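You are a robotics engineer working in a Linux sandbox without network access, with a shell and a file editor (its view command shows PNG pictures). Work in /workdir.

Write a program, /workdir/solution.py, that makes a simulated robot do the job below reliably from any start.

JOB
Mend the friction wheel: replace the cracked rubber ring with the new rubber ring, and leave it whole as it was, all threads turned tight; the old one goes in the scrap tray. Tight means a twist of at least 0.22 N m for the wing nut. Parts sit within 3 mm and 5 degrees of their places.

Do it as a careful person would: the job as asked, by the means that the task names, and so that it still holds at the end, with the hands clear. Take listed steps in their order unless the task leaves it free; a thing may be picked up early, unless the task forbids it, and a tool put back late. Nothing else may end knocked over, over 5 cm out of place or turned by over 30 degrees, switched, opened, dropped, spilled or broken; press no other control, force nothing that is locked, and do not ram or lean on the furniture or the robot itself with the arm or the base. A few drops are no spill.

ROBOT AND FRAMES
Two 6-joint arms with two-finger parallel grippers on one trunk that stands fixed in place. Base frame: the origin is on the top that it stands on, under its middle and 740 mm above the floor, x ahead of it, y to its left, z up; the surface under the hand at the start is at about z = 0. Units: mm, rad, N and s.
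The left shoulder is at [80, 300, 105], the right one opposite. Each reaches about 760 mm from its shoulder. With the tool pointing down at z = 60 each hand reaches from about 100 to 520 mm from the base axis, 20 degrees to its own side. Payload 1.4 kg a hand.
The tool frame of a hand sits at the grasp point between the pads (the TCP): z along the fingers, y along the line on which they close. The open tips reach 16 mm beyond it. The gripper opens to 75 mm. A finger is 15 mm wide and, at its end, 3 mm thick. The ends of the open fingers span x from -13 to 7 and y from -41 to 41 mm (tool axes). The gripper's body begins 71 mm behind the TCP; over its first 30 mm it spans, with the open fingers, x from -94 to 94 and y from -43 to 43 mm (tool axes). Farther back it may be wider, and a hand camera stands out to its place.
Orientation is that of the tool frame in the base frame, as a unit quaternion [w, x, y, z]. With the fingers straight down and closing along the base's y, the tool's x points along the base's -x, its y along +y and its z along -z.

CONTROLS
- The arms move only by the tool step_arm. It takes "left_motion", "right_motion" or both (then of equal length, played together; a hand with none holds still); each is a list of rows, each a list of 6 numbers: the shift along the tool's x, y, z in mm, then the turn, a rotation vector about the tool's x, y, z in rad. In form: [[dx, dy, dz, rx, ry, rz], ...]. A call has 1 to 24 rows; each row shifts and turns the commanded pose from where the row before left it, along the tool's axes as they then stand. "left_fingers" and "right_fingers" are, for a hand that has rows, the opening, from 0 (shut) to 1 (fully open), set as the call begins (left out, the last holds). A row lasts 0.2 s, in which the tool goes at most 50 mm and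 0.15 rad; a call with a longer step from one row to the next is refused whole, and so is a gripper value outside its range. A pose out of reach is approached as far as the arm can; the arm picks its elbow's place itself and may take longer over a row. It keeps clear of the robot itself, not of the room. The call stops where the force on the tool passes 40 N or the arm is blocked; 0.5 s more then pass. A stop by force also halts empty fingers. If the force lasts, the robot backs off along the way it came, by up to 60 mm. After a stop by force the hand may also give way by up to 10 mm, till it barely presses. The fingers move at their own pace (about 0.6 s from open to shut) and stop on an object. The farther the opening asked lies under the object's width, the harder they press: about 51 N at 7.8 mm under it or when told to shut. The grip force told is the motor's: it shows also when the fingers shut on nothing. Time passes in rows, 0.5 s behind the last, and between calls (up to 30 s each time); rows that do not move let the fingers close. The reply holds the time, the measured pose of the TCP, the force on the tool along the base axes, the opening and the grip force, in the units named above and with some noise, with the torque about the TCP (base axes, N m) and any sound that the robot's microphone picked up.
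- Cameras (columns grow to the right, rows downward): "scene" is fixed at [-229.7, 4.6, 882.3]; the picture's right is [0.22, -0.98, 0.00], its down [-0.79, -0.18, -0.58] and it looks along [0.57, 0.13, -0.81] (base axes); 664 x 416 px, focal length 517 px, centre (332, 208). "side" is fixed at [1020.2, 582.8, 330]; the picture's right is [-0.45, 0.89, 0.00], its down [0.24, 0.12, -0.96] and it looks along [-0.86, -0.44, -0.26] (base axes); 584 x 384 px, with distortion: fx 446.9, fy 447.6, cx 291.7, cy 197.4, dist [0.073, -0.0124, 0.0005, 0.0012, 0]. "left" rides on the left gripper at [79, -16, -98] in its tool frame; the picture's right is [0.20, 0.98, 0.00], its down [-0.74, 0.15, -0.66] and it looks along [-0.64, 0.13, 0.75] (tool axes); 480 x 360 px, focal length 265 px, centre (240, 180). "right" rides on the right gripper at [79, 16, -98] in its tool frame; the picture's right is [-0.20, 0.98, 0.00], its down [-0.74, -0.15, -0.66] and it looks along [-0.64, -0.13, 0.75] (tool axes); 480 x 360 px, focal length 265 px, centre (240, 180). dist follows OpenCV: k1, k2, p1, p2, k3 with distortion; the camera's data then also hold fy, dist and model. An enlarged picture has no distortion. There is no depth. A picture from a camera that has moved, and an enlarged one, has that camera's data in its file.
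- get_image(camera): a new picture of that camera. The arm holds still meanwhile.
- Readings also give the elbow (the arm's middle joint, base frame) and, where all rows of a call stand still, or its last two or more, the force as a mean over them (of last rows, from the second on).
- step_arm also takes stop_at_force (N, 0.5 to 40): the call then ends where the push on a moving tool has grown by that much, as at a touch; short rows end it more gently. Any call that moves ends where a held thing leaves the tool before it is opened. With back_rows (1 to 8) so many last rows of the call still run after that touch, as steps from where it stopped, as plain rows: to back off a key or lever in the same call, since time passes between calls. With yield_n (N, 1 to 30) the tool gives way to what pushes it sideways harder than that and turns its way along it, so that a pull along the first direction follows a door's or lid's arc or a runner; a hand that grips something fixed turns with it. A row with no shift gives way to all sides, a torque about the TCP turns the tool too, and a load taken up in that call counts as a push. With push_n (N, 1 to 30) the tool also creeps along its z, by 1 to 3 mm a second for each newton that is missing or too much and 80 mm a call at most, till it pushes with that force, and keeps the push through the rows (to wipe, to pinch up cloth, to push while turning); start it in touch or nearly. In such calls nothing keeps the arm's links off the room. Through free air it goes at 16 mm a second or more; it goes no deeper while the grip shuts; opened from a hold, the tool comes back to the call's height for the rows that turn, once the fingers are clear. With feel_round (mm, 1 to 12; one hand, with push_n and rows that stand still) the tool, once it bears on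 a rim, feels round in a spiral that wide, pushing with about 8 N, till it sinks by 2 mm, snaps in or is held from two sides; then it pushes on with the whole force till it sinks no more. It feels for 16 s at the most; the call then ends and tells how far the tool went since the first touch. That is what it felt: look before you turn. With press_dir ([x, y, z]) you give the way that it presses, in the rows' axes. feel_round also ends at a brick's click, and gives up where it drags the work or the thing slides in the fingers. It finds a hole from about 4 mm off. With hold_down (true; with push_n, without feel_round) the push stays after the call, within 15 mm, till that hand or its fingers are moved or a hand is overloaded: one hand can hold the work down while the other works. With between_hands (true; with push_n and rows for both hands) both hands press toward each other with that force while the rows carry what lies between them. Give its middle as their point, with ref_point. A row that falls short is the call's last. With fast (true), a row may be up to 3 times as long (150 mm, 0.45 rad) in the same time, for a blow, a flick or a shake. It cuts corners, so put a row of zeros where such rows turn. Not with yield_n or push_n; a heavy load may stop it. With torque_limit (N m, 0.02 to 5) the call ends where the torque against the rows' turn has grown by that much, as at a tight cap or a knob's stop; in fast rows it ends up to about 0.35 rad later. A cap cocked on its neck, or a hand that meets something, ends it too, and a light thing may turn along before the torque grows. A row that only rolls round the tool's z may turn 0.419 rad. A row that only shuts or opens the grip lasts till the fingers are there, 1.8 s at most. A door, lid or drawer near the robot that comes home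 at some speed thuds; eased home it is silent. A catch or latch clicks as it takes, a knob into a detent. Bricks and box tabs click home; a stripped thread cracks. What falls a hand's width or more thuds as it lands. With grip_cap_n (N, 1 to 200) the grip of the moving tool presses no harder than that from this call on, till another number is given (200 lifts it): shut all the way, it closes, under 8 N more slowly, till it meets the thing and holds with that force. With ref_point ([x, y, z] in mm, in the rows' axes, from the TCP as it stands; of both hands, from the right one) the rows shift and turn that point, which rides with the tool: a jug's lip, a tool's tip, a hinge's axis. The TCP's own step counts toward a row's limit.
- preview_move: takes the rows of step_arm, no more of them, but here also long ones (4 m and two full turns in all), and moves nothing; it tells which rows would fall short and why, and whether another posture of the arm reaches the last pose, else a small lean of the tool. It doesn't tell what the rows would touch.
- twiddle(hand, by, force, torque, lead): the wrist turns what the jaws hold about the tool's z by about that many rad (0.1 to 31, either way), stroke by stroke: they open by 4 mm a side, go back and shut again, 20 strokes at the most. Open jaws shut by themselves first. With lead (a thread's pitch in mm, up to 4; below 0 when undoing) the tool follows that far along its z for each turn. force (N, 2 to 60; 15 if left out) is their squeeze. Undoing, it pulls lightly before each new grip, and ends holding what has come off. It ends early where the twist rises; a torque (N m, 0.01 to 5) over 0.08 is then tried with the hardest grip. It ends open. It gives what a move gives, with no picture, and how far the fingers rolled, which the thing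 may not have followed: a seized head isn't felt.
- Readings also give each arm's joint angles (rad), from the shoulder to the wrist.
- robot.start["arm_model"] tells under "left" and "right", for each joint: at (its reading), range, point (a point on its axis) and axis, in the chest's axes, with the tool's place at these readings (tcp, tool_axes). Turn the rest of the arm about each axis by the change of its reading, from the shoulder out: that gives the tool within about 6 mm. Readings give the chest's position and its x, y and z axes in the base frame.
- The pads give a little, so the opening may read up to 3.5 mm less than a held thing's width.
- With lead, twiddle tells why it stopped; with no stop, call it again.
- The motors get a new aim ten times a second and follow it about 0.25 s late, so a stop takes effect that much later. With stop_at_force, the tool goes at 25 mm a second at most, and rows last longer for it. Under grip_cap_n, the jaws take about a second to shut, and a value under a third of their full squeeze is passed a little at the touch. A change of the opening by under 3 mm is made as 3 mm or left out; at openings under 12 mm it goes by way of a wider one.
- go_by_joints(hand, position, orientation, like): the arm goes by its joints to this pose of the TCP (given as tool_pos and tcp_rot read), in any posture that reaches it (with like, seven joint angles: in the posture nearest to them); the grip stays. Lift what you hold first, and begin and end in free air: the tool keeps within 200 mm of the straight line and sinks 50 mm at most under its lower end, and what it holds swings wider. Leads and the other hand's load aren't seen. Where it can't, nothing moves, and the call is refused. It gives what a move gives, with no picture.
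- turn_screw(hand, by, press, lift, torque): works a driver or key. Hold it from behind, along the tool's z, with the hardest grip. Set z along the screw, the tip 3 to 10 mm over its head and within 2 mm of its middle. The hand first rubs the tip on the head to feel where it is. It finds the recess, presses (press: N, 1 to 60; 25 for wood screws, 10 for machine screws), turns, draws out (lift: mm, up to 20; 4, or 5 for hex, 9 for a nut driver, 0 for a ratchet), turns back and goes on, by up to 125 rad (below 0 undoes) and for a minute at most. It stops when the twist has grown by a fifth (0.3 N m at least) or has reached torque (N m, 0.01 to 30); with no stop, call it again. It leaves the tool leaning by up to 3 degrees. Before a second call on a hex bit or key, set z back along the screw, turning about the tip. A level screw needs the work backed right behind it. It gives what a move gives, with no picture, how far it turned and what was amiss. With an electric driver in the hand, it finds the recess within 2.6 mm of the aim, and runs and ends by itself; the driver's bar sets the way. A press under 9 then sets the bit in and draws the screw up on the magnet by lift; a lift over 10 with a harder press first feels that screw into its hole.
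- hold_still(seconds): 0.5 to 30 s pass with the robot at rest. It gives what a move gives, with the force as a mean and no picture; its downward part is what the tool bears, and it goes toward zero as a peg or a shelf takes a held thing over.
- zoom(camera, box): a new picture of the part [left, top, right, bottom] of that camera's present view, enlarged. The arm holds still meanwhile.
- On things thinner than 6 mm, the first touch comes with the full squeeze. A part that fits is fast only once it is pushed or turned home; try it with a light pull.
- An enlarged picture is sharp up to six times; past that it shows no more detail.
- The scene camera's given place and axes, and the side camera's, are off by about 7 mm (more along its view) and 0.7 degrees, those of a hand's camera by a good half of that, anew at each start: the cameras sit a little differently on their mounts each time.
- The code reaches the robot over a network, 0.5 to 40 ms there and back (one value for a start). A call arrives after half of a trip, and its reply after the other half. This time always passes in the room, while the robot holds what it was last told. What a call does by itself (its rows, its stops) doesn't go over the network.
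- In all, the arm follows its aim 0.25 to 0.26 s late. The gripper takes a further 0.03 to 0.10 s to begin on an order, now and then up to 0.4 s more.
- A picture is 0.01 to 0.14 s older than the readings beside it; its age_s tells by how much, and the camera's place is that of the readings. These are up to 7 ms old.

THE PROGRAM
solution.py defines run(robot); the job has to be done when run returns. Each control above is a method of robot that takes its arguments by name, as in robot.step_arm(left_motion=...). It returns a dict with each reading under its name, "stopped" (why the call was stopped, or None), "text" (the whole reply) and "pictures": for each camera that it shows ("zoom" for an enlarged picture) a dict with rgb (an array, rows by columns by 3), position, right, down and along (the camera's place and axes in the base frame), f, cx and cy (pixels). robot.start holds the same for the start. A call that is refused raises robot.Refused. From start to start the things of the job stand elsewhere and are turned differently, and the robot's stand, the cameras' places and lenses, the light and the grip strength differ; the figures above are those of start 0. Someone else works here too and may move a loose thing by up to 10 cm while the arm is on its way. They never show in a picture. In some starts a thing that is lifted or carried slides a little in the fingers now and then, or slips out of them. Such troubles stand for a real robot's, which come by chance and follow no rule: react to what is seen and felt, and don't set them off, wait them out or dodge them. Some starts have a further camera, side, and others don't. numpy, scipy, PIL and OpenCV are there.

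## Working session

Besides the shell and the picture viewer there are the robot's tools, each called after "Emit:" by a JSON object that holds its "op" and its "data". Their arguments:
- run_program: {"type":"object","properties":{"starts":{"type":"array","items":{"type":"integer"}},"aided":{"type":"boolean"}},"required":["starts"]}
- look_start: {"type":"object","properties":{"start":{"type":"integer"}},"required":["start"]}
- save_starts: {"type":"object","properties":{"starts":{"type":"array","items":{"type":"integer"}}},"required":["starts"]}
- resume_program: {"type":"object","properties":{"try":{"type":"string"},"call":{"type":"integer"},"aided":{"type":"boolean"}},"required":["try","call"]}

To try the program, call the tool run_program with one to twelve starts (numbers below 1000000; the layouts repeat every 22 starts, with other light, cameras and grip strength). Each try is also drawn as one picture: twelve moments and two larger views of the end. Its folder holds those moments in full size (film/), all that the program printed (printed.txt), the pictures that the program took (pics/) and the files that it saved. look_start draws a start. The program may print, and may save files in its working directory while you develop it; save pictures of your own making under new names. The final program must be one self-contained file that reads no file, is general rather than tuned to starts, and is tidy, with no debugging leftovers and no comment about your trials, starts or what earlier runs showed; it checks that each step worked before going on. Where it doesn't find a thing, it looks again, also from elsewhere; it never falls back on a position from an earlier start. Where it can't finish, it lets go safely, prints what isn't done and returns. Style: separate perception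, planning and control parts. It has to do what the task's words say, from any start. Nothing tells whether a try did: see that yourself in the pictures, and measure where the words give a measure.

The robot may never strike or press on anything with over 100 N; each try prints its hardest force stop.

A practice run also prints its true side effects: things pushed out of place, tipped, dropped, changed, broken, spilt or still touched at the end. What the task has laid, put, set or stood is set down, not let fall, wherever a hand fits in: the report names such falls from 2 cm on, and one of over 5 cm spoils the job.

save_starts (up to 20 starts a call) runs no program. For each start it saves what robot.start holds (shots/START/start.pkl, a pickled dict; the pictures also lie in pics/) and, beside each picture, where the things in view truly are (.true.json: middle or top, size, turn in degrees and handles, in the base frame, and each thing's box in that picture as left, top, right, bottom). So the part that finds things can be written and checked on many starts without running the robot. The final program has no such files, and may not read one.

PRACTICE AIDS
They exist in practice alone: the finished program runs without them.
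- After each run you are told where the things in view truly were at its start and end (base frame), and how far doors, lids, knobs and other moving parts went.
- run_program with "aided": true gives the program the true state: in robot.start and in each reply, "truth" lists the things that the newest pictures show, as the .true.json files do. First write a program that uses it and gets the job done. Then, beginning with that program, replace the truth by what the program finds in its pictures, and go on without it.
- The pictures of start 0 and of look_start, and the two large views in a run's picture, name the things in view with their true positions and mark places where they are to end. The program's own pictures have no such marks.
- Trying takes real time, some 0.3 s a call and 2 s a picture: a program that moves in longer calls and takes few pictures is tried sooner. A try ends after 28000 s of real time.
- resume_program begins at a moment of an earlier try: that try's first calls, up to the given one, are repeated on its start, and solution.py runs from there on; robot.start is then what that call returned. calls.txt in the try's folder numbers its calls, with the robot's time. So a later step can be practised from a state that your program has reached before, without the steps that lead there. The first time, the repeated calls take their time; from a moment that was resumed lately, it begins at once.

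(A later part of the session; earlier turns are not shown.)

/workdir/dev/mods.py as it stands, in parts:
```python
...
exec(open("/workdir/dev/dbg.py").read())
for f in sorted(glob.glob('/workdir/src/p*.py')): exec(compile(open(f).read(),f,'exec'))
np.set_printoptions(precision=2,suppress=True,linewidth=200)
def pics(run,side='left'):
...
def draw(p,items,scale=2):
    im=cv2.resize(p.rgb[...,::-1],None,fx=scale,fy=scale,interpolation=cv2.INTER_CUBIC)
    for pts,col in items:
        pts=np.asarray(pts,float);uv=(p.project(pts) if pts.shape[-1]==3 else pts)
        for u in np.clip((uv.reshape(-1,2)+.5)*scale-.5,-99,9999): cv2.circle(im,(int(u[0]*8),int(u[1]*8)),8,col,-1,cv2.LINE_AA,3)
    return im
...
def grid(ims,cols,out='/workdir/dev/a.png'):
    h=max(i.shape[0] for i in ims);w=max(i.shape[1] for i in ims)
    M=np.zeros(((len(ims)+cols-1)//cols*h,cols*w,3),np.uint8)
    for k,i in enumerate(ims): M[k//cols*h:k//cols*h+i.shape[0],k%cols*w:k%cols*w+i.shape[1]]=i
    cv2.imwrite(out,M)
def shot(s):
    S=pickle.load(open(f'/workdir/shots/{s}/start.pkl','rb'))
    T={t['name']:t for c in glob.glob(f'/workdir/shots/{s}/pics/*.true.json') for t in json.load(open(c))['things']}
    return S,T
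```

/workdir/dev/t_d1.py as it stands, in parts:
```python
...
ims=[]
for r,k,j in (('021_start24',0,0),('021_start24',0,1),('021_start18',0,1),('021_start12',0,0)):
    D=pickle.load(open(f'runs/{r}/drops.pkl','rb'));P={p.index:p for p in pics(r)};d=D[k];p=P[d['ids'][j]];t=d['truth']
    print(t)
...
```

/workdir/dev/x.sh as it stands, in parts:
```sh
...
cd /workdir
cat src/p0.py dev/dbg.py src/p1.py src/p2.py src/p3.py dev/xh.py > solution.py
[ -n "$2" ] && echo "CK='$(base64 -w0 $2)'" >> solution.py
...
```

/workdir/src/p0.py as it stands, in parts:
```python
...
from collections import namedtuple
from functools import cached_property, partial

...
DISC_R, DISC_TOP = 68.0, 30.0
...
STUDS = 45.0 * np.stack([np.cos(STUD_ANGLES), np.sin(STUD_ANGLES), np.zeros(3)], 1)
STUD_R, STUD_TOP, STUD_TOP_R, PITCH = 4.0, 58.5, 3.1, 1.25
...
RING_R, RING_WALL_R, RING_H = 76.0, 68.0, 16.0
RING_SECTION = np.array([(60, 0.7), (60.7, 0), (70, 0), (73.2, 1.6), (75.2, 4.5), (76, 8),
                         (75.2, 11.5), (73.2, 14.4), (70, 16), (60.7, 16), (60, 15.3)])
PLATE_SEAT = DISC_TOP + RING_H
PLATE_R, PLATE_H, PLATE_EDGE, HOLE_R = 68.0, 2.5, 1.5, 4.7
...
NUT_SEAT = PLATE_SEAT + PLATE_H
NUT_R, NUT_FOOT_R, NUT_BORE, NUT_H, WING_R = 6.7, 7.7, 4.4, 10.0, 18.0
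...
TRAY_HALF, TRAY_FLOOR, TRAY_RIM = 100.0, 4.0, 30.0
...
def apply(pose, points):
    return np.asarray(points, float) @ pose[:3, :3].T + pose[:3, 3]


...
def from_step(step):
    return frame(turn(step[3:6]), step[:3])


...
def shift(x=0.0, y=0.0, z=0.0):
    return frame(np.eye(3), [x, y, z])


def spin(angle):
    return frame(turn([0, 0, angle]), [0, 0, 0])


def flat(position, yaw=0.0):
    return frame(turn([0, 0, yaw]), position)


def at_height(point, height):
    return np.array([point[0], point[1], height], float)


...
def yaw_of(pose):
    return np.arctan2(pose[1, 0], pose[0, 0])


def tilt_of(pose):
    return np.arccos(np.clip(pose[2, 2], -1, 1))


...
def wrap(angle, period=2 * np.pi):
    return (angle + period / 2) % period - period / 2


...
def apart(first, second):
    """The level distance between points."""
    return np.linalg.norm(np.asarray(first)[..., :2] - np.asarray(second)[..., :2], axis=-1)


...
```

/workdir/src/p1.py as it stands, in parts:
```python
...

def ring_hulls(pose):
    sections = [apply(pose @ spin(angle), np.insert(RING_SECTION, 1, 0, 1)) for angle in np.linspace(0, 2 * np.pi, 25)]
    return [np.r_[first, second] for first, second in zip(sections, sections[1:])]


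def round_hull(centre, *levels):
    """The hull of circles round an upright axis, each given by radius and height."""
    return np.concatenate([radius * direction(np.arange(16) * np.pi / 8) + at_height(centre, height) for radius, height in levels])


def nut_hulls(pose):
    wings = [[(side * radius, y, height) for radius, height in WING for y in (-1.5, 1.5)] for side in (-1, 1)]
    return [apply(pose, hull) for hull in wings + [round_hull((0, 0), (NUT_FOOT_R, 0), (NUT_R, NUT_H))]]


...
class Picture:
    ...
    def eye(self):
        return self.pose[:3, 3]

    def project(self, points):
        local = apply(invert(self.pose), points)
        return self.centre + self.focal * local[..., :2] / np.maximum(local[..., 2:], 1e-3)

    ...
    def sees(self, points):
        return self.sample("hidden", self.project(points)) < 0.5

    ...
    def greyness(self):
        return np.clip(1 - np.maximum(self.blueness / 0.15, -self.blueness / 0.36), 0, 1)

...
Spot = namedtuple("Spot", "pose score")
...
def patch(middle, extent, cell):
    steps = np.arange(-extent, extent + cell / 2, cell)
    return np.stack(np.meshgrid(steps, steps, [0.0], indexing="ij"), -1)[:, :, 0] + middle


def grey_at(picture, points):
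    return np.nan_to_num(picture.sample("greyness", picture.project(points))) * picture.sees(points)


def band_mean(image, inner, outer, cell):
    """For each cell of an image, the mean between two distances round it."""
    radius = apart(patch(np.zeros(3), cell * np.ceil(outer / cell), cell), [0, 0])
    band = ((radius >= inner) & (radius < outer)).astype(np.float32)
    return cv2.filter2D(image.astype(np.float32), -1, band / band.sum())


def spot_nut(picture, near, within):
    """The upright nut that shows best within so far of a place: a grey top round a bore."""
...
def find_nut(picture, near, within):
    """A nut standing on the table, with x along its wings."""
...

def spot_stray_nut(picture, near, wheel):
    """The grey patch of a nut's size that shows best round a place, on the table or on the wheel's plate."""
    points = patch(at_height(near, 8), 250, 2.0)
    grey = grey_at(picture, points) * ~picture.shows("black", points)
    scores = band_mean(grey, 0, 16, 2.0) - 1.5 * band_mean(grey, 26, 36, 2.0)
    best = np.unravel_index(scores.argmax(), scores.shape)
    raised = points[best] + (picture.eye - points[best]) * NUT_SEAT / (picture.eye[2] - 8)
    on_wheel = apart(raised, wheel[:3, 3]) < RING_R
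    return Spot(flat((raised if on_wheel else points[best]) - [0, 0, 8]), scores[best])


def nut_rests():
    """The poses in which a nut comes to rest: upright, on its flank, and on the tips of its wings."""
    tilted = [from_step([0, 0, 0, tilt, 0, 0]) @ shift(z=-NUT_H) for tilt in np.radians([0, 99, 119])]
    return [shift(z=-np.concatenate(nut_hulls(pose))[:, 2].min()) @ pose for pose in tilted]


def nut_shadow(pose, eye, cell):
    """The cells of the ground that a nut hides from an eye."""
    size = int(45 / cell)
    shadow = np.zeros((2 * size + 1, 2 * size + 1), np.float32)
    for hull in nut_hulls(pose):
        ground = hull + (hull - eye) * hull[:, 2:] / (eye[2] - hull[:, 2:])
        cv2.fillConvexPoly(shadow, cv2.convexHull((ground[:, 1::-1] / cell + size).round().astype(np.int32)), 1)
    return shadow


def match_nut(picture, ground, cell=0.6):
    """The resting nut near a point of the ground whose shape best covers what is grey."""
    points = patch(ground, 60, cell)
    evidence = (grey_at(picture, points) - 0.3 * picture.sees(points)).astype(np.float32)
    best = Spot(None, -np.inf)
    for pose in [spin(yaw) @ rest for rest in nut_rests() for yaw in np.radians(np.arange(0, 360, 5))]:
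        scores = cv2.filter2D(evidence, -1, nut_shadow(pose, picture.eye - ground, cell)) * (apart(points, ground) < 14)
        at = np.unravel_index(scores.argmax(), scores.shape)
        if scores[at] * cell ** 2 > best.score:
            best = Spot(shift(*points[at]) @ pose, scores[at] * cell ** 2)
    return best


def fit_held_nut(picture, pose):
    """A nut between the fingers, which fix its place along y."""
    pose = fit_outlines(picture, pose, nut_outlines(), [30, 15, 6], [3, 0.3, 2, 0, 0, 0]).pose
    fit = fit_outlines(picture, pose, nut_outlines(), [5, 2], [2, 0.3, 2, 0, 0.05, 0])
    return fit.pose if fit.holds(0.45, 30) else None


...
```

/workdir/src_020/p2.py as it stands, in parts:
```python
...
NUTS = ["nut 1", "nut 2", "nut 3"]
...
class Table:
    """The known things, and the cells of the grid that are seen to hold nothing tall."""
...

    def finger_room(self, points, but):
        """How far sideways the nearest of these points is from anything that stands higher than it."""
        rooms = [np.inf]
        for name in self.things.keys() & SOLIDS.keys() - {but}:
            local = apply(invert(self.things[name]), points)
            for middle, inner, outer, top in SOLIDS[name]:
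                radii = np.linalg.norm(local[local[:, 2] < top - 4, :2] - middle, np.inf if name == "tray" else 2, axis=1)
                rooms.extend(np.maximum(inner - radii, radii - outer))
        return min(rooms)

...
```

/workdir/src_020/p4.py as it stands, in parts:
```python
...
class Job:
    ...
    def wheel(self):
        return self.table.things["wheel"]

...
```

View /workdir/dev/a.png

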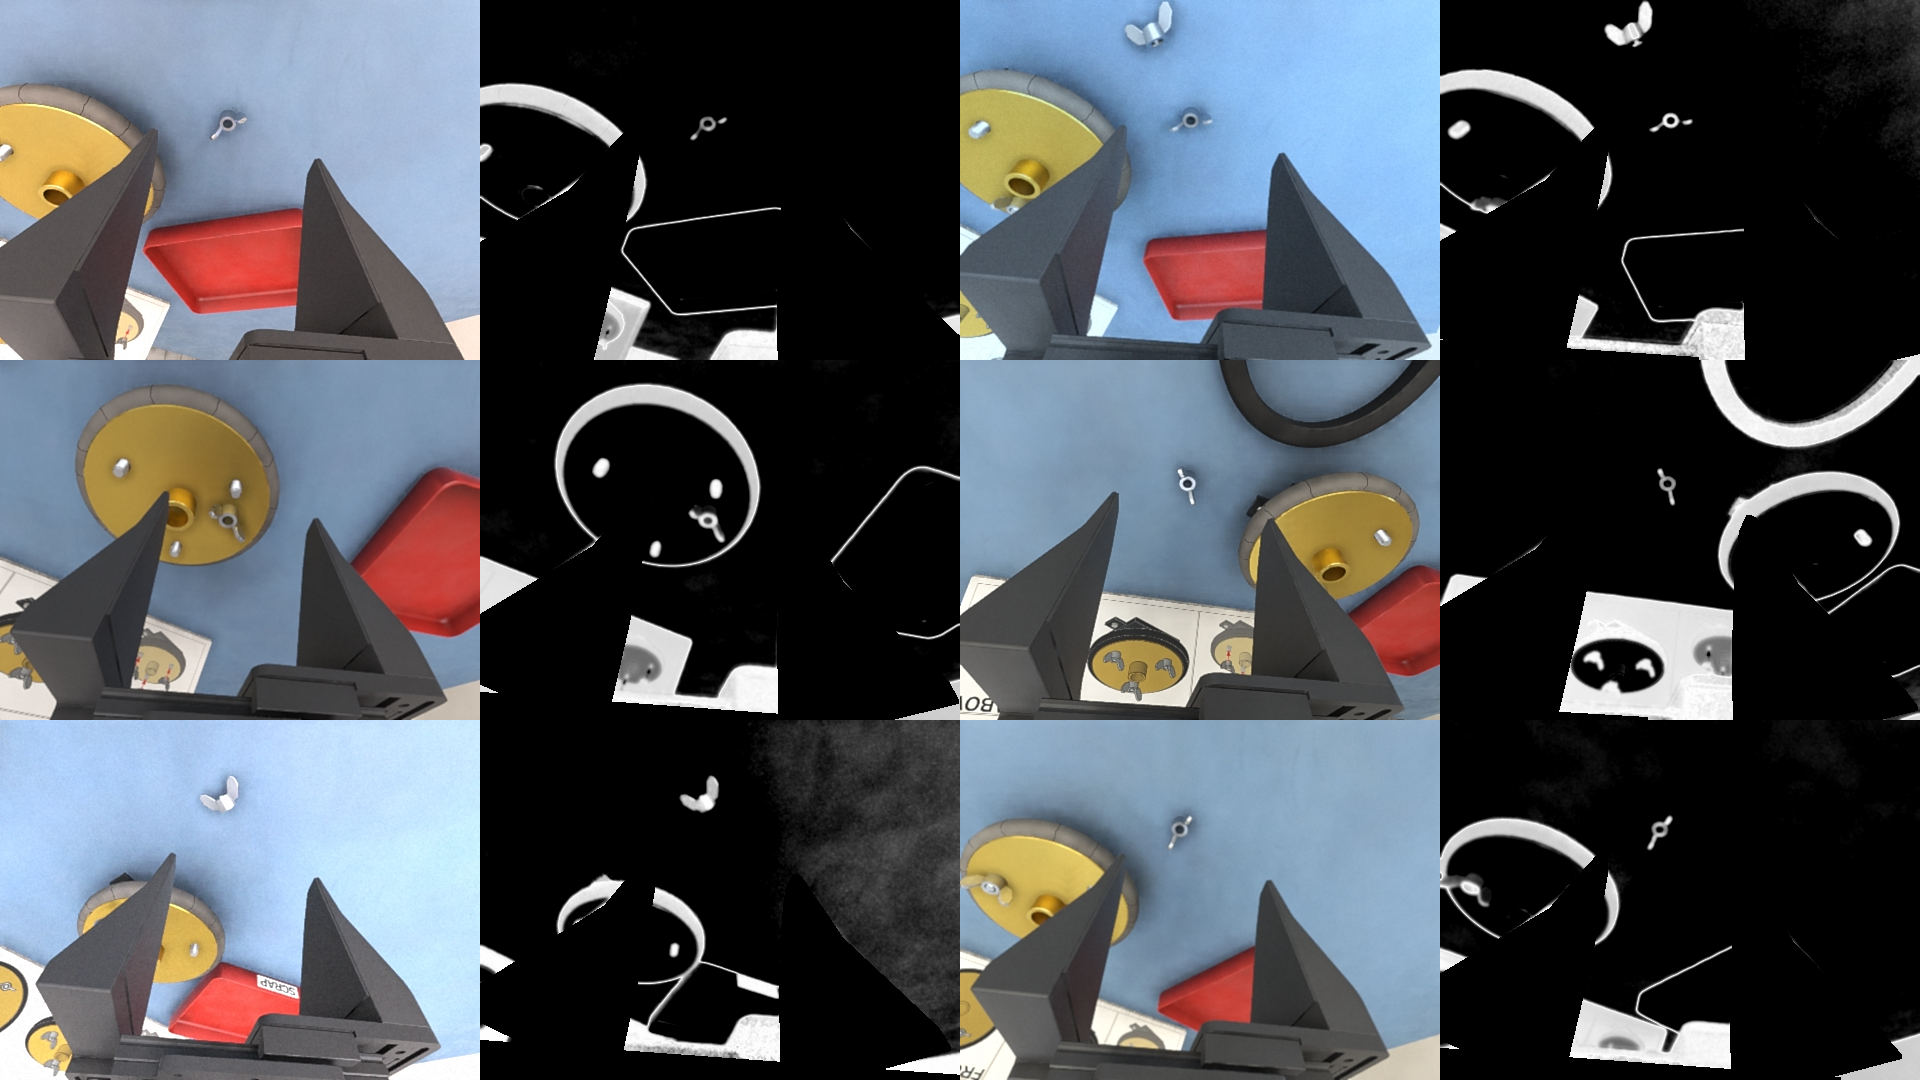

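```bash
cd /workdir; python - <<'E'
s=open('src/p1.py').read()
a=s.index('def spot_stray_nut(');b=s.index('def fit_held_nut(')
new='''def spot_stray_nut(picture, near, wheel):
    """The lone grey patch that shows best round a place, on the table or on the wheel's plate."""
    points = patch(at_height(near, 8), 180, 2.0)
    grey, seen = grey_at(picture, points), band_mean(picture.sees(points), 26, 36, 2.0)
    scores = np.minimum(band_mean(grey, 0, 10, 2.0) + band_mean(grey, 0, 20, 2.0), 0.6) - 4 * band_mean(grey, 26, 36, 2.0) / (seen + 0.01)
    scores *= (apart(points, near) < 140) & (seen > 0.3)
    best = np.unravel_index(scores.argmax(), scores.shape)
    raised = points[best] + (picture.eye - points[best]) * NUT_SEAT / (picture.eye[2] - 8)
    on_wheel = apart(raised, wheel[:3, 3]) < RING_R
    return Spot(flat((raised if on_wheel else points[best]) - [0, 0, 8]), scores[best])


def nut_rests():
    """The poses in which a nut comes to rest: upright, on its flank, and on the tips of its wings."""
    tilted = [from_step([0, 0, 0, tilt, 0, 0]) @ shift(z=-NUT_H) for tilt in np.radians([0, 99, 119])]
    return [shift(z=-np.concatenate(nut_hulls(pose))[:, 2].min()) @ pose for pose in tilted]


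def nut_image(pose, eye, cell):
    """Where on the ground a nut looks grey from an eye; an upright one does so only with its top."""
    size, hulls, shades = int(35 / cell), nut_hulls(pose), [1, 1, 1]
    if tilt_of(pose) < 0.1:
        tops = [apply(pose, round_hull((0, 0), (radius, NUT_H))) for radius in (NUT_R, NUT_BORE)]
        hulls, shades = hulls + [tops[0], tops[1], hulls[0][:8], hulls[1][:8]], [0.25, 0.25, 0.25, 1, 0.25, 1, 1]
    image = np.zeros((2 * size + 1, 2 * size + 1), np.float32)
    for hull, shade in zip(hulls, shades):
        ground = hull + (hull - eye) * hull[:, 2:] / (eye[2] - hull[:, 2:])
        cv2.fillConvexPoly(image, cv2.convexHull((ground[:, 1::-1] / cell + size).round().astype(np.int32)), shade)
    return image


def match_nut(picture, ground, cell=0.5):
    """The resting nut near a point of the ground that is most like what is grey there."""
    points, places = patch(ground, 35 + 14, cell), patch(ground, 14, cell)
    seen, grey = picture.sees(points).astype(np.float32), grey_at(picture, points).astype(np.float32)
    best = Spot(None, -np.inf)
    for pose in [spin(yaw) @ rest for rest in nut_rests() for yaw in np.radians(np.arange(0, 360, 4))]:
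        image = nut_image(pose, picture.eye - ground, cell)
        overlap, weight = cv2.matchTemplate(grey, image, cv2.TM_CCORR), cv2.matchTemplate(seen, image ** 2, cv2.TM_CCORR)
        scores = overlap / np.sqrt(np.maximum(weight, 0.7 * np.sum(image ** 2)))
        at = np.unravel_index(scores.argmax(), scores.shape)
        if scores[at] > best.score:
            best = Spot(shift(*places[at]) @ pose, scores[at])
    return best._replace(score=best.score / (np.linalg.norm(grey[apart(points, best.pose[:3, 3]) < 30]) + 1))


'''
open('src/p1.py','w').write(s[:a]+new+s[b:])
E
cat > dev/t_d2.py <<'E'
exec(open('/workdir/dev/mods.py').read())
import time
ims=[]
for run in sorted(glob.glob('runs/021*')):
    r=os.path.basename(run);D=pickle.load(open(run+'/drops.pkl','rb'));P={p.index:p for p in pics(r)}
    for d in D:
        th=d['things'];w=d['wheel'];k=d['k'];t=d['truth']
        H=ring_hulls(th['old ring'])+ring_hulls(th['new ring'])+[apply(w,round_hull(s,(STUD_R+1,NUT_SEAT),(STUD_R+1,STUD_TOP+1))) for s in STUDS]
        for j in range(3):
            if j<k and NUTS[j] in th: H.append(round_hull(th[NUTS[j]][:3,3],(21,0),(21,21)))
            if j>k: H.append(apply(w,round_hull(STUDS[j],(9,NUT_SEAT),(20,NUT_SEAT+12),(20,NUT_SEAT+21))))
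        p=P[d['wide']];p.hulls+=H
        s=spot_stray_nut(p,d['p'],w);g=s.pose[:3,3]
        o='%s %d T%3d spot %.2f %s'%(r[9:],k,t['tilt'],s.score,(g-d['q']).round())
        for i in [d['wide']]+d['ids']:
            p=P[i];p.hulls+=H;t0=time.time();m=match_nut(p,g)
            o+=' | %.2f t%3.0f y%3.0f d%.1f'%(m.score,np.degrees(tilt_of(m.pose)),np.degrees(wrap(yaw_of(m.pose)-np.radians(t['yaw']),np.pi)),apart(apply(m.pose,[0,0,10]),d['q']))
        print(o,'%.1fs'%(time.time()-t0),flush=True)
E
timeout 500 python dev/t_d2.py
```

```text
12 0 T119 spot 0.58 [-10.  -0.   0.] | 0.94 t119 y  2 d1.9 | 0.93 t119 y  2 d1.1 | 0.86 t119 y  2 d1.7 | 0.93 t119 y -2 d0.8 5.0s
12 1 T  0 spot 0.59 [ 6. -3.  0.] | 0.82 t  0 y  1 d3.2 | 0.84 t  0 y  1 d2.2 | 0.81 t  0 y  1 d2.3 | 0.81 t  0 y  1 d1.7 6.2s
12 2 T  0 spot 0.46 [3. 6. 0.] | 0.71 t119 y  5 d8.6 | 0.68 t  0 y  1 d1.1 | 0.90 t  0 y  1 d0.9 | 0.79 t  0 y  1 d2.5 5.0s
14 0 T  0 spot 0.53 [-2. -0.  0.] | 0.84 t  0 y -1 d4.4 | 0.80 t  0 y -1 d3.7 | 0.73 t  0 y -1 d3.4 | 0.80 t  0 y -1 d1.6 4.9s
14 1 T  0 spot 0.40 [-3.  1.  0.] | 0.78 t  0 y  1 d4.7 | 0.74 t  0 y  1 d3.9 | 0.79 t  0 y  1 d3.3 | 0.78 t  0 y  1 d2.9 6.4s
14 2 T  0 spot 0.05 [-61.  75. -48.] | 0.48 t119 y 75 d92.4 | 0.00 t  0 y 47 d96.0 | 0.00 t  0 y 43 d100.0 | 0.00 t  0 y 47 d96.0 6.7s
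17 0 T  0 spot 0.55 [74. 14.  0.] | 0.76 t119 y 76 d79.0 | 0.00 t  0 y-32 d60.0 | 0.00 t  0 y-32 d60.0 | 0.00 t  0 y-32 d60.0 7.4s
17 1 T  0 spot 0.43 [-3.  2.  0.] | 0.80 t  0 y -2 d4.5 | 0.80 t  0 y -2 d1.0 | 0.79 t  0 y -2 d1.0 | 0.81 t  0 y -2 d1.3 7.4s
18 0 T 99 spot 0.60 [-8. -1.  0.] | 0.87 t 99 y -2 d1.4 | 0.86 t 99 y -6 d1.9 | 0.92 t119 y -6 d1.6 | 0.83 t 99 y  2 d2.1 5.0s
18 1 T  0 spot 0.49 [ 2. -1.  0.] | 0.75 t  0 y  2 d1.4 | 0.78 t  0 y -2 d1.3 | 0.86 t  0 y -2 d1.3 | 0.85 t  0 y -2 d0.8 5.0s
18 2 T130 spot 0.45 [-5. -8.  0.] | 0.63 t  0 y 10 d19.0 | 0.58 t119 y-14 d2.1 | 0.25 t  0 y 50 d12.1 | 0.86 t119 y -6 d1.5 4.9s
23 0 T119 spot 0.57 [2. 7. 0.] | 0.90 t119 y  2 d5.2 | 0.90 t119 y  2 d7.7 | 0.85 t119 y  2 d6.9 | 0.94 t119 y  2 d4.5 4.6s
23 1 T  0 spot 0.60 [ 7. -2.  0.] | 0.77 t  0 y  1 d7.7 | 0.75 t  0 y  1 d8.7 | 0.82 t  0 y  1 d8.5 | 0.87 t  0 y  1 d5.7 4.3s
23 2 T  0 spot 0.42 [ 3. -1.  0.] | 0.78 t  0 y -2 d3.0 | 0.86 t  0 y  2 d1.5 | 0.80 t  0 y -2 d1.2 | 0.85 t  0 y  2 d1.5 4.4s
24 0 T 99 spot 0.60 [-8. -3.  0.] | 0.92 t 99 y -4 d0.6 | 0.92 t 99 y -4 d1.2 | 0.92 t 99 y -4 d2.1 | 0.89 t 99 y -4 d1.3 4.5s
24 1 T  0 spot 0.33 [-0.  1.  0.] | 0.77 t  0 y  0 d1.5 | 0.80 t  0 y  0 d0.6 | 0.81 t  0 y  0 d1.3 | 0.85 t  0 y  0 d0.8 4.2s
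24 2 T 41 spot 0.44 [ 7. -1.  0.] | 0.87 t 99 y-16 d7.9 | 0.78 t 99 y -8 d7.9 | 0.74 t  0 y  0 d1.0 | 0.75 t119 y-56 d3.5 4.3s
27 0 T119 spot 0.60 [-8. -1.  0.] | 0.92 t119 y -2 d2.8 | 0.92 t119 y -2 d0.6 | 0.92 t119 y -2 d1.3 | 0.84 t119 y -2 d1.7 4.4s
27 1 T  0 spot 0.55 [ 0. -2.  0.] | 0.79 t  0 y -1 d2.1 | 0.80 t  0 y -1 d0.2 | 0.84 t  0 y -1 d0.2 | 0.86 t  0 y -1 d0.6 4.4s
27 2 T119 spot 0.59 [-4.  1.  0.] | 0.91 t119 y -7 d1.3 | 0.92 t119 y -3 d1.3 | 0.89 t119 y -3 d0.9 | 0.91 t119 y  1 d2.2 4.6s
29 0 T 99 spot 0.60 [3. 0. 0.] | 0.93 t 99 y -7 d0.3 | 0.92 t 99 y -7 d2.0 | 0.91 t 99 y -3 d1.9 | 0.90 t 99 y -3 d1.6 4.4s
29 1 T  0 spot 0.60 [-5. -2.  0.] | 0.83 t  0 y  1 d3.4 | 0.80 t  0 y  1 d2.0 | 0.84 t  0 y  1 d2.5 | 0.86 t  0 y  1 d1.6 4.4s
29 2 T  0 spot 0.60 [-7. -6.  0.] | 0.84 t  0 y -1 d0.9 | 0.85 t  0 y  3 d0.6 | 0.76 t  0 y -1 d0.6 | 0.80 t  0 y -1 d0.8 4.7s
31 0 T  0 spot 0.57 [-1. -1.  0.] | 0.82 t  0 y -1 d3.2 | 0.82 t  0 y -1 d3.2 | 0.85 t  0 y -1 d3.2 | 0.80 t  0 y -1 d2.8 4.6s
```

```bash
cd /workdir; cat > dev/t_d3.py <<'E'
exec(open('/workdir/dev/mods.py').read())
ims=[]
for r,k in (('14',2),('17',0),('12',2),('18',2)):
    r='021_start'+r;D=pickle.load(open(f'runs/{r}/drops.pkl','rb'));P={p.index:p for p in pics(r)};d=D[k];p=P[d['wide']]
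    th=d['things'];w=d['wheel']
    H=ring_hulls(th['old ring'])+ring_hulls(th['new ring'])+[apply(w,round_hull(s,(STUD_R+1,NUT_SEAT),(STUD_R+1,STUD_TOP+1))) for s in STUDS]
    p.hulls+=H
    ims+=[draw(p,[([d['q']],(0,0,255))],1),np.repeat((p.greyness*255*(1-p.hidden)+60*p.hidden).astype(np.uint8)[...,None],3,2)]
grid(ims,4)
S,T=shot(17)
for k,v in T.items(): print(v)
E
python dev/t_d3.py
```

```text
{'name': 'new rubber ring', 'centre': [255.0, -23.0, 8.0], 'size': [153.0, 151.0, 16.0], 'yaw': -18.0, 'tilt': 0, 'foot_top_z': [0.0, 16.0]}
{'name': 'clamp plate', 'centre': [403.0, 163.0, 56.0], 'size': [136.0, 134.0, 20.0], 'yaw': -135.0, 'tilt': 0, 'foot_top_z': [46.0, 67.0], 'box': [0, 0, 132, 145]}
{'name': 'wing nut', 'centre': [391.0, 206.0, 59.0], 'size': [36.0, 17.0, 20.0], 'yaw': -135.0, 'tilt': 0, 'foot_top_z': [49.0, 69.0], 'box': [33, 22, 105, 93]}
{'name': 'cracked rubber ring', 'centre': [403.0, 163.0, 38.0], 'size': [153.0, 151.0, 16.0], 'yaw': -135.0, 'tilt': 0, 'foot_top_z': [30.0, 46.0], 'box': [0, 0, 150, 149]}
{'name': 'scrap', 'top': [534.0, 366.0, 4.0], 'size': [194.0, 194.0], 'yaw': -122.0}
{'name': 'scrap tray', 'centre': [534.0, 366.0, 15.0], 'size': [200.0, 200.0, 30.0], 'yaw': -122.0, 'tilt': 0, 'foot_top_z': [0.0, 30.0], 'box': [155, 85, 387, 266]}
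{'name': 'leaflet', 'centre': [679.0, -44.0, 133.0], 'size': [420.0, 193.0, 265.0], 'yaw': -133.0, 'tilt': 0, 'foot_top_z': [0.0, 265.0], 'box': [0, 212, 47, 360]}
```

View /workdir/dev/a.png

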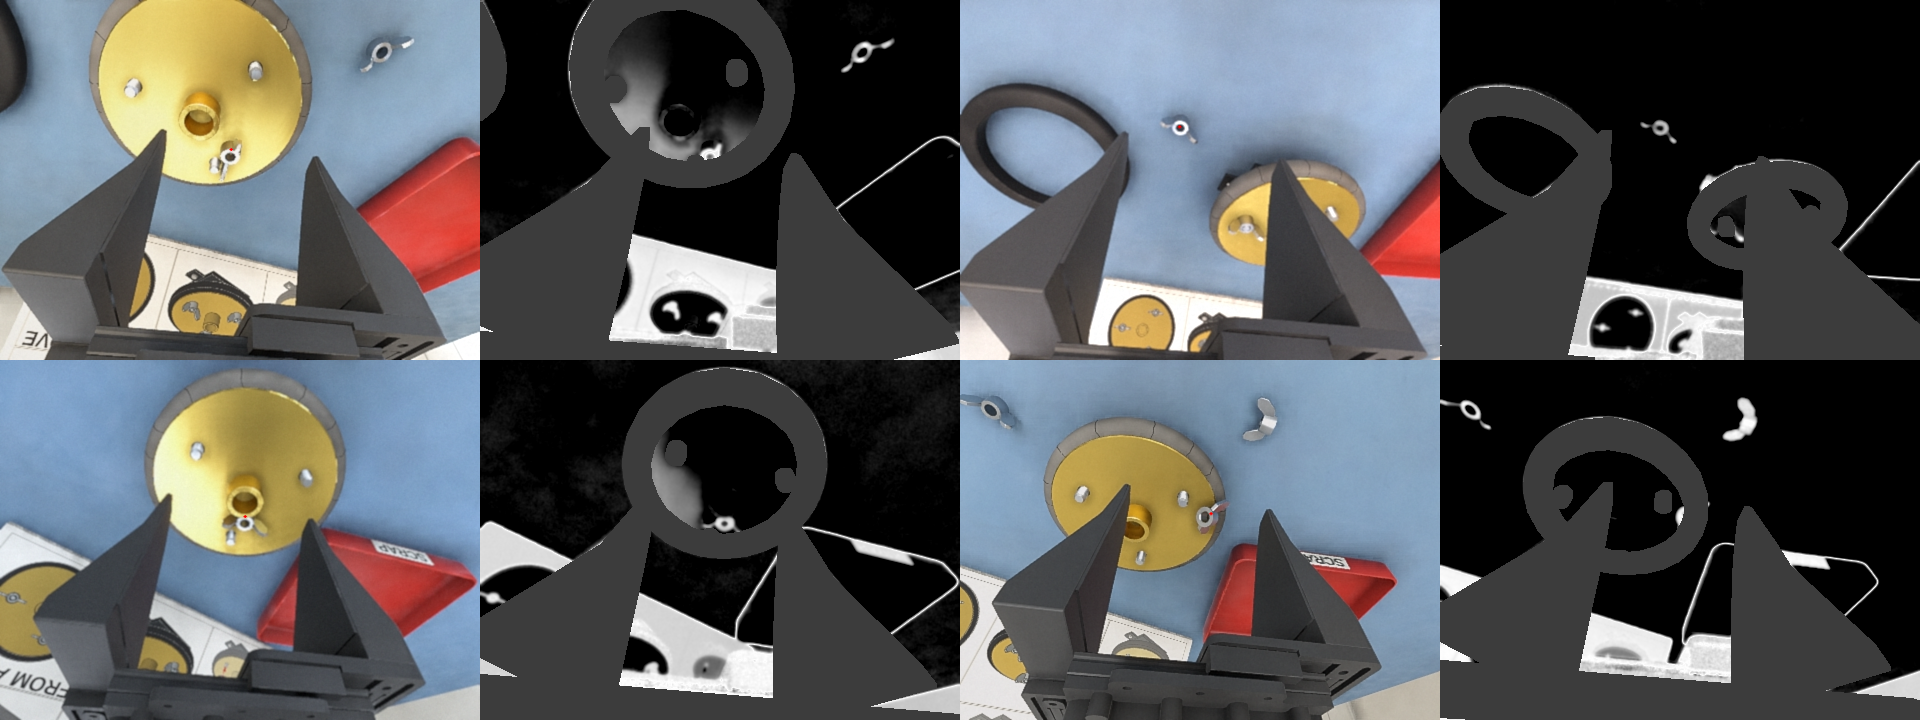

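```bash
cd /workdir; cat > dev/ed.py <<'E'
def sub(f,a,b):
    f='/workdir/src/'+f+'.py';s=open(f).read();assert s.count(a)==1,(f,a,s.count(a));open(f,'w').write(s.replace(a,b))
def between(f,a,b,new):
    f='/workdir/src/'+f+'.py';s=open(f).read();assert s.count(a)==1,(a,s.count(a));i=s.index(a);j=s.index(b,i+1);open(f,'w').write(s[:i]+new+s[j:])
E
python - <<'E'
exec(open('/workdir/dev/ed.py').read())
sub('p0','from functools import','from copy import copy\nfrom functools import')
sub('p1','''        return np.clip(1 - np.maximum(self.blueness / 0.15, -self.blueness / 0.36), 0, 1)''','''        return np.clip(1 - np.maximum(self.blueness / 0.15, -self.blueness / 0.22), 0, 1) * ~self.black''')
sub('p1','''def ring_hulls(pose):
    sections = [apply(pose @ spin(angle), np.insert(RING_SECTION, 1, 0, 1))''','''def ring_hulls(pose, section=RING_SECTION):
    sections = [apply(pose @ spin(angle), np.insert(section, 1, 0, 1))''')
sub('p1','''    def project(self, points):''','''    def past(self, hulls):
        """This picture with more hulls in its way."""
        other = copy(self)
        other.hulls = self.hulls + hulls
        vars(other).pop("hidden", None)
        return other

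    def project(self, points):''')
between('p1','def spot_stray_nut(','def nut_rests','''def spot_stray_nut(picture, near, within):
    """The lone grey patch that shows best within so far of a point of the ground."""
    points = patch(near + [0, 0, 8], within + 40, 2.0)
    grey, seen = grey_at(picture, points), band_mean(picture.sees(points), 26, 36, 2.0)
    scores = band_mean(grey, 0, 10, 2.0) + band_mean(grey, 0, 20, 2.0) - 4 * band_mean(grey, 26, 36, 2.0) / (seen + 0.01)
    scores *= (apart(points, near) < within) & (seen > 0.2)
    best = np.unravel_index(scores.argmax(), scores.shape)
    return Spot(flat(at_height(points[best], near[2])), scores[best])


''')
sub('p1','def match_nut(picture, ground, cell=0.5):','def match_nut(picture, ground, cell=0.7):')
sub('p1','np.arange(0, 360, 4))]:','np.arange(0, 360, 5))]:')
sub('p2','''    def finger_room(self''','''    def hulls(self, name, ground):
        """What may be taken for a stray nut that lies on the table or, with the ground at its height, on the plate."""
        things = self.things
        hulls = [apply(things[nut], round_hull((0, 0), (12, 0), (WING_R + 4, 10), (WING_R + 4, 21))) for nut in NUTS if nut != name]
        if ground > DISC_TOP:
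            hulls += [apply(things["wheel"], round_hull(stud, (HOLE_R, NUT_SEAT), (HOLE_R, STUD_TOP + 1))) for stud in STUDS]
            return hulls + ring_hulls(things["wheel"], np.array([(PLATE_R - 1, NUT_SEAT), (2 * PLATE_R, NUT_SEAT)]))
        tray = [(x, y, z) for x in (-TRAY_HALF, TRAY_HALF) for y in (-TRAY_HALF, TRAY_HALF) for z in (0, TRAY_RIM)]
        wheel = round_hull((0, 0), (RING_R + 3, DISC_TOP), (RING_R + 3, PLATE_SEAT), (PLATE_R - 15, STUD_TOP))
        return hulls + [apply(things["tray"], tray), apply(things["wheel"], wheel)] + ring_hulls(things["new ring"])

    def finger_room(self''')
E
cat > dev/t_d2.py <<'E'
exec(open('/workdir/dev/mods.py').read())
import time
cv2.setNumThreads(1)
for run in sorted(glob.glob('runs/021*'))[int(sys.argv[1])::2]:
    r=os.path.basename(run);D=pickle.load(open(run+'/drops.pkl','rb'));P={p.index:p for p in pics(r)}
    for d in D:
        th=d['things'];w=d['wheel'];k=d['k'];t=d['truth']
        tb=Table([np.zeros(3)]);tb.things=dict(th)
        for j in range(3):
            if j>k or NUTS[j] not in th: tb.things[NUTS[j]]=w@shift(*STUDS[j][:2],NUT_SEAT)
        S,T=shot(int(r[9:])%22);tr=T['scrap tray'];tb.things['tray']=flat(at_height(tr['centre'],0),np.radians(tr['yaw']))
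        p=P[d['wide']]
        sp=[spot_stray_nut(p.past(tb.hulls(NUTS[k],g[2])),g,wi) for g,wi in ((at_height(d['p'],0),140),(at_height(w[:3,3],NUT_SEAT),70))]
        s=max(sp,key=lambda s:s.score);g=s.pose[:3,3];H=tb.hulls(NUTS[k],g[2])
        o='%s %d T%3d spot %.2f %.2f %s'%(r[9:],k,t['tilt'],sp[0].score,sp[1].score,(g-d['q']).round())
        for i in d['ids']:
            p=P[i].past(H);t0=time.time();m=match_nut(p,g);t0=time.time()-t0
            f=find_nut(p,d['q'],20)
            o+=' | %.2f t%3.0f y%3.0f d%.1f %s %.2f'%(m.score,np.degrees(tilt_of(m.pose)),np.degrees(wrap(yaw_of(m.pose)-np.radians(t['yaw']),np.pi)),apart(apply(m.pose,[0,0,10]),d['q']),'-' if f is None else 'UP',spot_nut(p,d['q'],20).score)
        print(o,'%.1fs'%t0,flush=True)
E
ls shots | tr '\n' ' '; export OMP_NUM_THREADS=1 OPENBLAS_NUM_THREADS=1; (timeout 500 python dev/t_d2.py 0 > /tmp/a.txt 2>&1 &  timeout 500 python dev/t_d2.py 1 > /tmp/b.txt 2>&1; wait); cat /tmp/a.txt /tmp/b.txt
```

```text
0 1 10 11 12 13 14 15 16 17 18 19 2 20 21 22 23 24 25 26 27 28 29 3 30 31 32 33 34 35 36 37 38 39 4 5 6 7 8 9 12 0 T119 spot 1.08 0.00 [ 2. -0.  0.] | 0.91 t119 y  2 d1.1 - 0.54 | 0.84 t119 y  2 d1.6 - 0.49 | 0.92 t119 y -3 d1.1 - 0.58 2.7s
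12 1 T  0 spot 0.80 0.01 [-0. -1.  0.] | 0.81 t  0 y -3 d2.3 UP 0.87 | 0.77 t  0 y -3 d1.9 UP 0.86 | 0.80 t  0 y -3 d1.6 UP 0.65 2.8s
12 2 T  0 spot 0.10 0.34 [2. 1. 0.] | 0.72 t  0 y  0 d0.7 - 0.84 | 0.83 t  0 y  0 d0.7 - 0.79 | 0.75 t  0 y  0 d1.9 - 0.89 2.6s
17 0 T  0 spot 0.47 0.00 [-2.  2.  0.] | 0.74 t  0 y -2 d2.2 UP 0.48 | 0.81 t  0 y -2 d2.7 UP 0.71 | 0.74 t  0 y -2 d2.7 UP 0.86 2.6s
17 1 T  0 spot 0.40 0.13 [-3.  2.  0.] | 0.77 t  0 y -1 d0.9 UP 0.58 | 0.77 t  0 y -1 d0.9 UP 0.91 | 0.78 t  0 y -1 d1.3 UP 0.41 2.7s
23 0 T119 spot 0.85 0.00 [ 2. -3.  0.] | 0.88 t119 y  2 d7.1 - 0.59 | 0.83 t119 y  2 d6.6 - 0.48 | 0.92 t119 y -3 d3.8 - 0.53 2.7s
23 1 T  0 spot 0.61 0.00 [ 7. -4.  0.] | 0.72 t  0 y  2 d8.9 UP 0.90 | 0.80 t  0 y  2 d8.8 UP 0.85 | 0.85 t  0 y  2 d5.4 UP 0.87 2.9s
23 2 T  0 spot 0.07 0.48 [ 0. -1.  0.] | 0.77 t  0 y  1 d1.2 - 0.85 | 0.73 t  0 y  1 d1.4 - 0.84 | 0.77 t  0 y  1 d1.2 - 0.74 2.6s
27 0 T119 spot 0.92 0.01 [ 2. -1.  0.] | 0.89 t119 y -3 d1.1 - 0.48 | 0.91 t119 y -3 d1.2 - 0.50 | 0.82 t119 y -3 d1.6 - 0.51 2.6s
27 1 T  0 spot 0.53 0.03 [ 0. -2.  0.] | 0.79 t  0 y  0 d0.3 UP 0.89 | 0.81 t  0 y  0 d0.3 UP 0.83 | 0.81 t  0 y  0 d1.0 UP 0.79 2.6s
27 2 T119 spot 0.01 1.01 [4. 0. 0.] | 0.88 t119 y -3 d1.4 - 0.58 | 0.79 t119 y -3 d0.7 - 0.49 | 0.87 t119 y  2 d1.5 - 0.52 2.7s
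31 0 T  0 spot 0.52 0.01 [-1. -1.  0.] | 0.80 t  0 y  0 d3.3 UP 0.71 | 0.82 t  0 y  0 d3.3 UP 0.83 | 0.77 t  0 y  0 d2.7 UP 0.55 3.0s
31 1 T  0 spot 0.42 0.00 [ 2. -0.  0.] | 0.82 t  0 y  1 d0.9 UP 0.56 | 0.80 t  0 y  1 d0.5 UP 0.82 | 0.77 t  0 y  1 d1.2 UP 0.80 2.9s
31 2 T  0 spot 0.06 0.59 [3. 0. 0.] | 0.75 t  0 y  0 d0.7 - 0.85 | 0.76 t  0 y  0 d1.5 - 0.86 | 0.80 t  0 y  0 d1.5 - 0.75 2.6s
36 0 T  0 spot 0.48 0.00 [-5.  2.  0.] | 0.80 t  0 y  2 d3.5 UP 0.66 | 0.77 t  0 y  2 d2.9 UP 0.92 | 0.76 t  0 y  2 d2.3 UP 0.67 2.7s
36 1 T  0 spot 0.51 0.02 [-3.  3.  0.] | 0.74 t  0 y -2 d4.3 UP 0.88 | 0.81 t  0 y  3 d3.8 UP 0.86 | 0.78 t  0 y  3 d3.7 UP 0.49 2.8s
36 2 T  0 spot 0.02 0.60 [ 2. -1.  0.] | 0.81 t  0 y  3 d1.7 - 0.80 | 0.77 t  0 y  3 d0.4 - 0.83 | 0.74 t  0 y -2 d1.0 - 0.87 2.6s
14 0 T  0 spot 0.52 0.31 [-2. -0.  0.] | 0.75 t  0 y  1 d3.8 UP 0.44 | 0.70 t  0 y -4 d3.2 UP 0.70 | 0.76 t  0 y  1 d2.4 UP 0.52 2.9s
14 1 T  0 spot 0.40 0.28 [-3.  1.  0.] | 0.69 t  0 y -3 d3.7 UP 0.51 | 0.75 t  0 y -3 d3.4 UP 0.84 | 0.73 t  0 y  2 d3.0 UP 0.41 2.9s
14 2 T  0 spot 0.03 0.45 [-51. -41.   0.] | 0.26 t  0 y 87 d48.7 - 0.70 | 0.00 t  0 y-63 d49.8 - 0.74 | 0.00 t 99 y 62 d76.5 - 0.56 2.6s
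18 0 T 99 spot 0.95 0.01 [4. 3. 0.] | 0.84 t 99 y -4 d1.6 - 0.48 | 0.90 t119 y -9 d1.5 - 0.57 | 0.81 t 99 y -4 d2.3 - 0.58 2.6s
18 1 T  0 spot 0.48 0.00 [ 2. -1.  0.] | 0.75 t  0 y -2 d1.6 UP 0.87 | 0.82 t  0 y -2 d1.0 UP 0.86 | 0.81 t  0 y -2 d0.7 UP 0.82 2.7s
18 2 T130 spot 0.02 0.69 [-3. -4.  0.] | 0.81 t119 y -4 d1.0 - 0.59 | 0.69 t  0 y 11 d7.4 - 0.40 | 0.86 t119 y -9 d2.1 - 0.53 2.6s
24 0 T 99 spot 0.99 0.00 [ 2. -3.  0.] | 0.90 t119 y -9 d1.5 - 0.56 | 0.90 t 99 y -4 d1.5 - 0.50 | 0.87 t 99 y -4 d1.6 - 0.51 2.7s
24 1 T  0 spot 0.33 0.02 [-0.  1.  0.] | 0.76 t  0 y  1 d0.9 UP 0.74 | 0.78 t  0 y -4 d1.1 UP 0.85 | 0.80 t  0 y -4 d0.6 UP 0.57 2.6s
24 2 T 41 spot 0.05 0.69 [4. 1. 0.] | 0.70 t 99 y -6 d8.2 - 0.62 | 0.71 t  0 y -1 d0.6 - 0.84 | 0.59 t119 y-51 d4.5 - 0.33 2.7s
29 0 T 99 spot 1.15 0.00 [ 3. -2.  0.] | 0.91 t 99 y -7 d2.4 - 0.57 | 0.89 t 99 y -2 d2.2 - 0.58 | 0.88 t 99 y -2 d1.7 - 0.56 2.6s
29 1 T  0 spot 0.59 0.12 [-3.  0.  0.] | 0.78 t  0 y  0 d2.1 UP 0.90 | 0.81 t  0 y  0 d3.0 UP 0.86 | 0.85 t  0 y  0 d1.8 UP 0.85 2.6s
29 2 T  0 spot 0.07 0.43 [1. 0. 0.] | 0.77 t  0 y -2 d0.4 - 0.83 | 0.80 t  0 y  3 d0.8 - 0.86 | 0.72 t  0 y -2 d0.8 - 0.85 3.2s
34 0 T 99 spot 0.93 0.18 [-1.  2.  0.] | 0.85 t 99 y -6 d1.3 - 0.56 | 0.91 t119 y -6 d1.3 - 0.53 | 0.80 t 99 y -1 d1.6 - 0.47 2.8s
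34 1 T  0 spot 0.45 0.00 [ 1. -0.  0.] | 0.75 t  0 y -1 d1.6 UP 0.84 | 0.78 t  0 y -1 d0.7 UP 0.83 | 0.83 t  0 y -1 d0.6 UP 0.85 2.6s
34 2 T  0 spot 0.03 0.45 [ 2. -1.  0.] | 0.76 t  0 y  0 d1.1 - 0.81 | 0.73 t  0 y  0 d0.4 - 0.92 | 0.83 t  0 y  0 d0.3 - 0.84 2.6s
39 0 T  0 spot 0.55 0.06 [-3. -1.  0.] | 0.78 t  0 y -1 d1.0 UP 0.84 | 0.78 t  0 y -1 d0.7 UP 0.90 | 0.74 t  0 y -1 d1.6 UP 0.64 2.6s
39 1 T  0 spot 0.39 0.09 [-1.  2.  0.] | 0.76 t  0 y  1 d2.5 UP 0.81 | 0.76 t  0 y -4 d3.1 UP 0.92 | 0.81 t  0 y  1 d3.7 UP 0.76 2.5s
39 2 T119 spot 0.05 1.06 [ 2. -2.  0.] | 0.92 t119 y  4 d1.6 - 0.55 | 0.81 t119 y  4 d2.9 - 0.43 | 0.93 t119 y -1 d1.0 - 0.57 2.6s
```

```bash
cd /workdir; grep -n "wings\| stud" runs/020_start0/out.txt | head -30; cat > dev/t_s.py <<'E'
exec(open('/workdir/dev/mods.py').read())
import re
pos=[];neg=[]
for run in sorted(glob.glob('runs/020*')):
    r=os.path.basename(run);P={p.index:p for p in pics(r)}
    cks=sorted(glob.glob(run+'/ck_*.pkl'),key=lambda f:int(re.findall(r'ck_(\d+)',f)[0]));studs=pickle.load(open(cks[0],'rb'))['rest']['studs']
    a=[];b=[];back=False
    for l in open(run+'/out.txt'):
        back|='screw nut' in l
        m=re.match(r'\[(\d+) \d+s\] (wings|stud) ',l)
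        if not m or (m[2]=='stud' and not back): continue
        p=P[int(m[1])];s=min(studs.values(),key=lambda s:apart(s,p.tool[:3,3]))
        if m[2]=='wings': a.append(spot_nut(p,s+[0,0,NUT_SEAT],4).score)
        else: b.append(max(spot_nut(p,s+[0,0,h],4).score for h in (NUT_SEAT,52,56.5)))
    print(r,np.round(a,2),np.round(b,2))
E
python dev/t_s.py
```

```text
25:[71 102s] stud [118  24  14  28  24   5] [126  24  25  32  32  11] [-0.1  1.2 -1.2]
26:[74 105s] wings 42.0 ([321, 135, 59], -135.0, 0)
27:[76 108s] wings 45.0 ([321, 135, 59], -135.0, 0)
58:[121 227s] stud [134  48  34  17  27  21] [137  48  48  24  32  32] [0.3 0.  1.1]
59:[124 229s] wings 45.0 ([301, 60, 59], -135.0, 0)
60:[126 232s] wings 42.0 ([301, 60, 59], -135.0, 0)
91:[175 355s] stud [87 43 24  0 23 27] [90 48 48  0 24 32] [ 0.7 -1.8  0.6]
92:[178 357s] wings 45.0 ([376, 80, 59], -135.0, 0)
93:[180 360s] wings 45.0 ([376, 80, 59], -135.0, 0)
162:[368 631s] stud [-0.4 -1.2  0. ]
163:[371 632s] stud [-1.4 -1.9  0. ]
211:[439 778s] stud [-0.3 -0.6  0. ]
212:[440 778s] stud [-0.3 -0.6  0. ]
250:[496 912s] stud [-1.4 -0.1  0. ]
251:[499 914s] stud [-1.2  0.1  0. ]
287:[548 1034s] wings 29.999999999999996 ([321, 135, 58], 28.0, 0)
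288:[550 1037s] wings 27.0 ([321, 135, 58], 28.0, 0)
295:[562 1052s] wings 29.999999999999996 ([301, 60, 58], 30.0, 0)
296:[564 1054s] wings 29.999999999999996 ([301, 60, 58], 30.0, 0)
313:[586 1082s] wings 21.0 ([376, 80, 58], 26.0, 0)
314:[588 1084s] wings 21.0 ([376, 80, 58], 26.0, 0)
020_start0 [0.87 0.85 0.85 0.89 0.87 0.82 0.65 0.75 0.85 0.8  0.84 0.64] [0.4  0.36 0.43 0.43 0.4  0.41]
020_start10 [0.81 0.81 0.77 0.74 0.76 0.77 0.74 0.78 0.76 0.7  0.75 0.79] [0.35 0.35 0.4  0.4  0.32 0.28]
020_start11 [0.85 0.81 0.89 0.89 0.82 0.84 0.79 0.78 0.74 0.65 0.77 0.85] [0.43 0.43 0.4  0.41 0.34 0.3 ]
020_start13 [0.9  0.85 0.87 0.83 0.86 0.85 0.82 0.88 0.84 0.78 0.88 0.84] [0.44 0.45 0.43 0.43 0.42 0.42]
020_start15 [0.87 0.84 0.89 0.88 0.87 0.85 0.8  0.87 0.83 0.78 0.87 0.85] [0.41 0.29 0.29 0.23 0.36 0.36]
020_start16 [0.88 0.85 0.87 0.86 0.84 0.84 0.86 0.87 0.88 0.86 0.86 0.85] [0.35 0.3  0.42 0.37 0.41 0.44]
020_start19 [0.91 0.87 0.89 0.88 0.87 0.87] [0.42 0.41 0.38 0.31]
020_start2 [0.89 0.88 0.89 0.88 0.85 0.85 0.88 0.89 0.85 0.86 0.84 0.88] [0.45 0.45 0.39 0.3  0.42 0.25]
020_start21 [0.89 0.85 0.89 0.83 0.91 0.86 0.89 0.88 0.87 0.82 0.9  0.87] [0.43 0.44 0.39 0.42 0.35 0.37]
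020_start5 [0.86 0.81 0.92 0.89 0.89 0.88 0.81 0.88 0.87 0.86 0.86 0.84] [0.4  0.38 0.45 0.43 0.35 0.22]
020_start7 [0.91 0.85 0.92 0.81 0.92 0.87 0.87 0.88 0.88 0.87 0.87 0.88] [0.36 0.36 0.45 0.45 0.43 0.43]
020_start8 [0.78 0.81 0.84 0.82 0.82 0.73 0.67 0.8  0.7  0.77 0.71 0.85] [0.39 0.39 0.45 0.46 0.32 0.35]
```

```bash
cd /workdir; python - <<'E'
exec(open('/workdir/dev/ed.py').read())
sub('p1','''def spot_stray_nut(''','''def nut_height(picture, stud):
    """How high the underside of the nut on a stud is; None if the stud is bare."""
    spot = spot_nut(picture, at_height(stud, (NUT_SEAT + STUD_TOP) / 2), 8)
    top = apply(spot.pose, [0, 0, NUT_H])
    drop = (picture.eye[2] - top[2]) * apart(picture.eye, stud) / apart(picture.eye, top)
    return picture.eye[2] - drop - NUT_H if spot.score > 0.54 else None


def spot_stray_nut(''')
E
cat > dev/t_s.py <<'E'
exec(open('/workdir/dev/mods.py').read())
import re
pos=[];neg=[]
for run in sorted(glob.glob('runs/020*')+glob.glob('runs/018*')):
    r=os.path.basename(run);P={p.index:p for p in pics(r)}
    cks=sorted(glob.glob(run+'/ck_*.pkl'),key=lambda f:int(re.findall(r'ck_(\d+)',f)[0]));studs=pickle.load(open(cks[0],'rb'))['rest']['studs']
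    a=[];b=[];back=False
    for l in open(run+'/out.txt'):
        back|='screw nut' in l
        m=re.match(r'\[(\d+) \d+s\] (wings|stud) ',l)
        if not m or (m[2]=='stud' and not back): continue
        p=P[int(m[1])];s=min(studs.values(),key=lambda s:apart(s,p.tool[:3,3]))
        h=nut_height(p,s)
        if m[2]=='wings': a.append(np.nan if h is None else h-NUT_SEAT-s[2])
        else: b.append(spot_nut(p,at_height(s,53.5),8).score)
    print(r,np.round(a,1),np.round(max(b+[0]),2))
E
python dev/t_s.py
```

```text
018_start0 [-0.6  1.6  1.9  0.5  2.6 -2.6] 0Traceback (most recent call last):
  File "/workdir/dev/t_s.py", line 6, in <module>
    cks=sorted(glob.glob(run+'/ck_*.pkl'),key=lambda f:int(re.findall(r'ck_(\d+)',f)[0]));studs=pickle.load(open(cks[0],'rb'))['rest']['studs']
                                                                                                ~~~~~~~~~~~^^^^^^^^^^^^^^^^^^^
EOFError: Ran out of input
```

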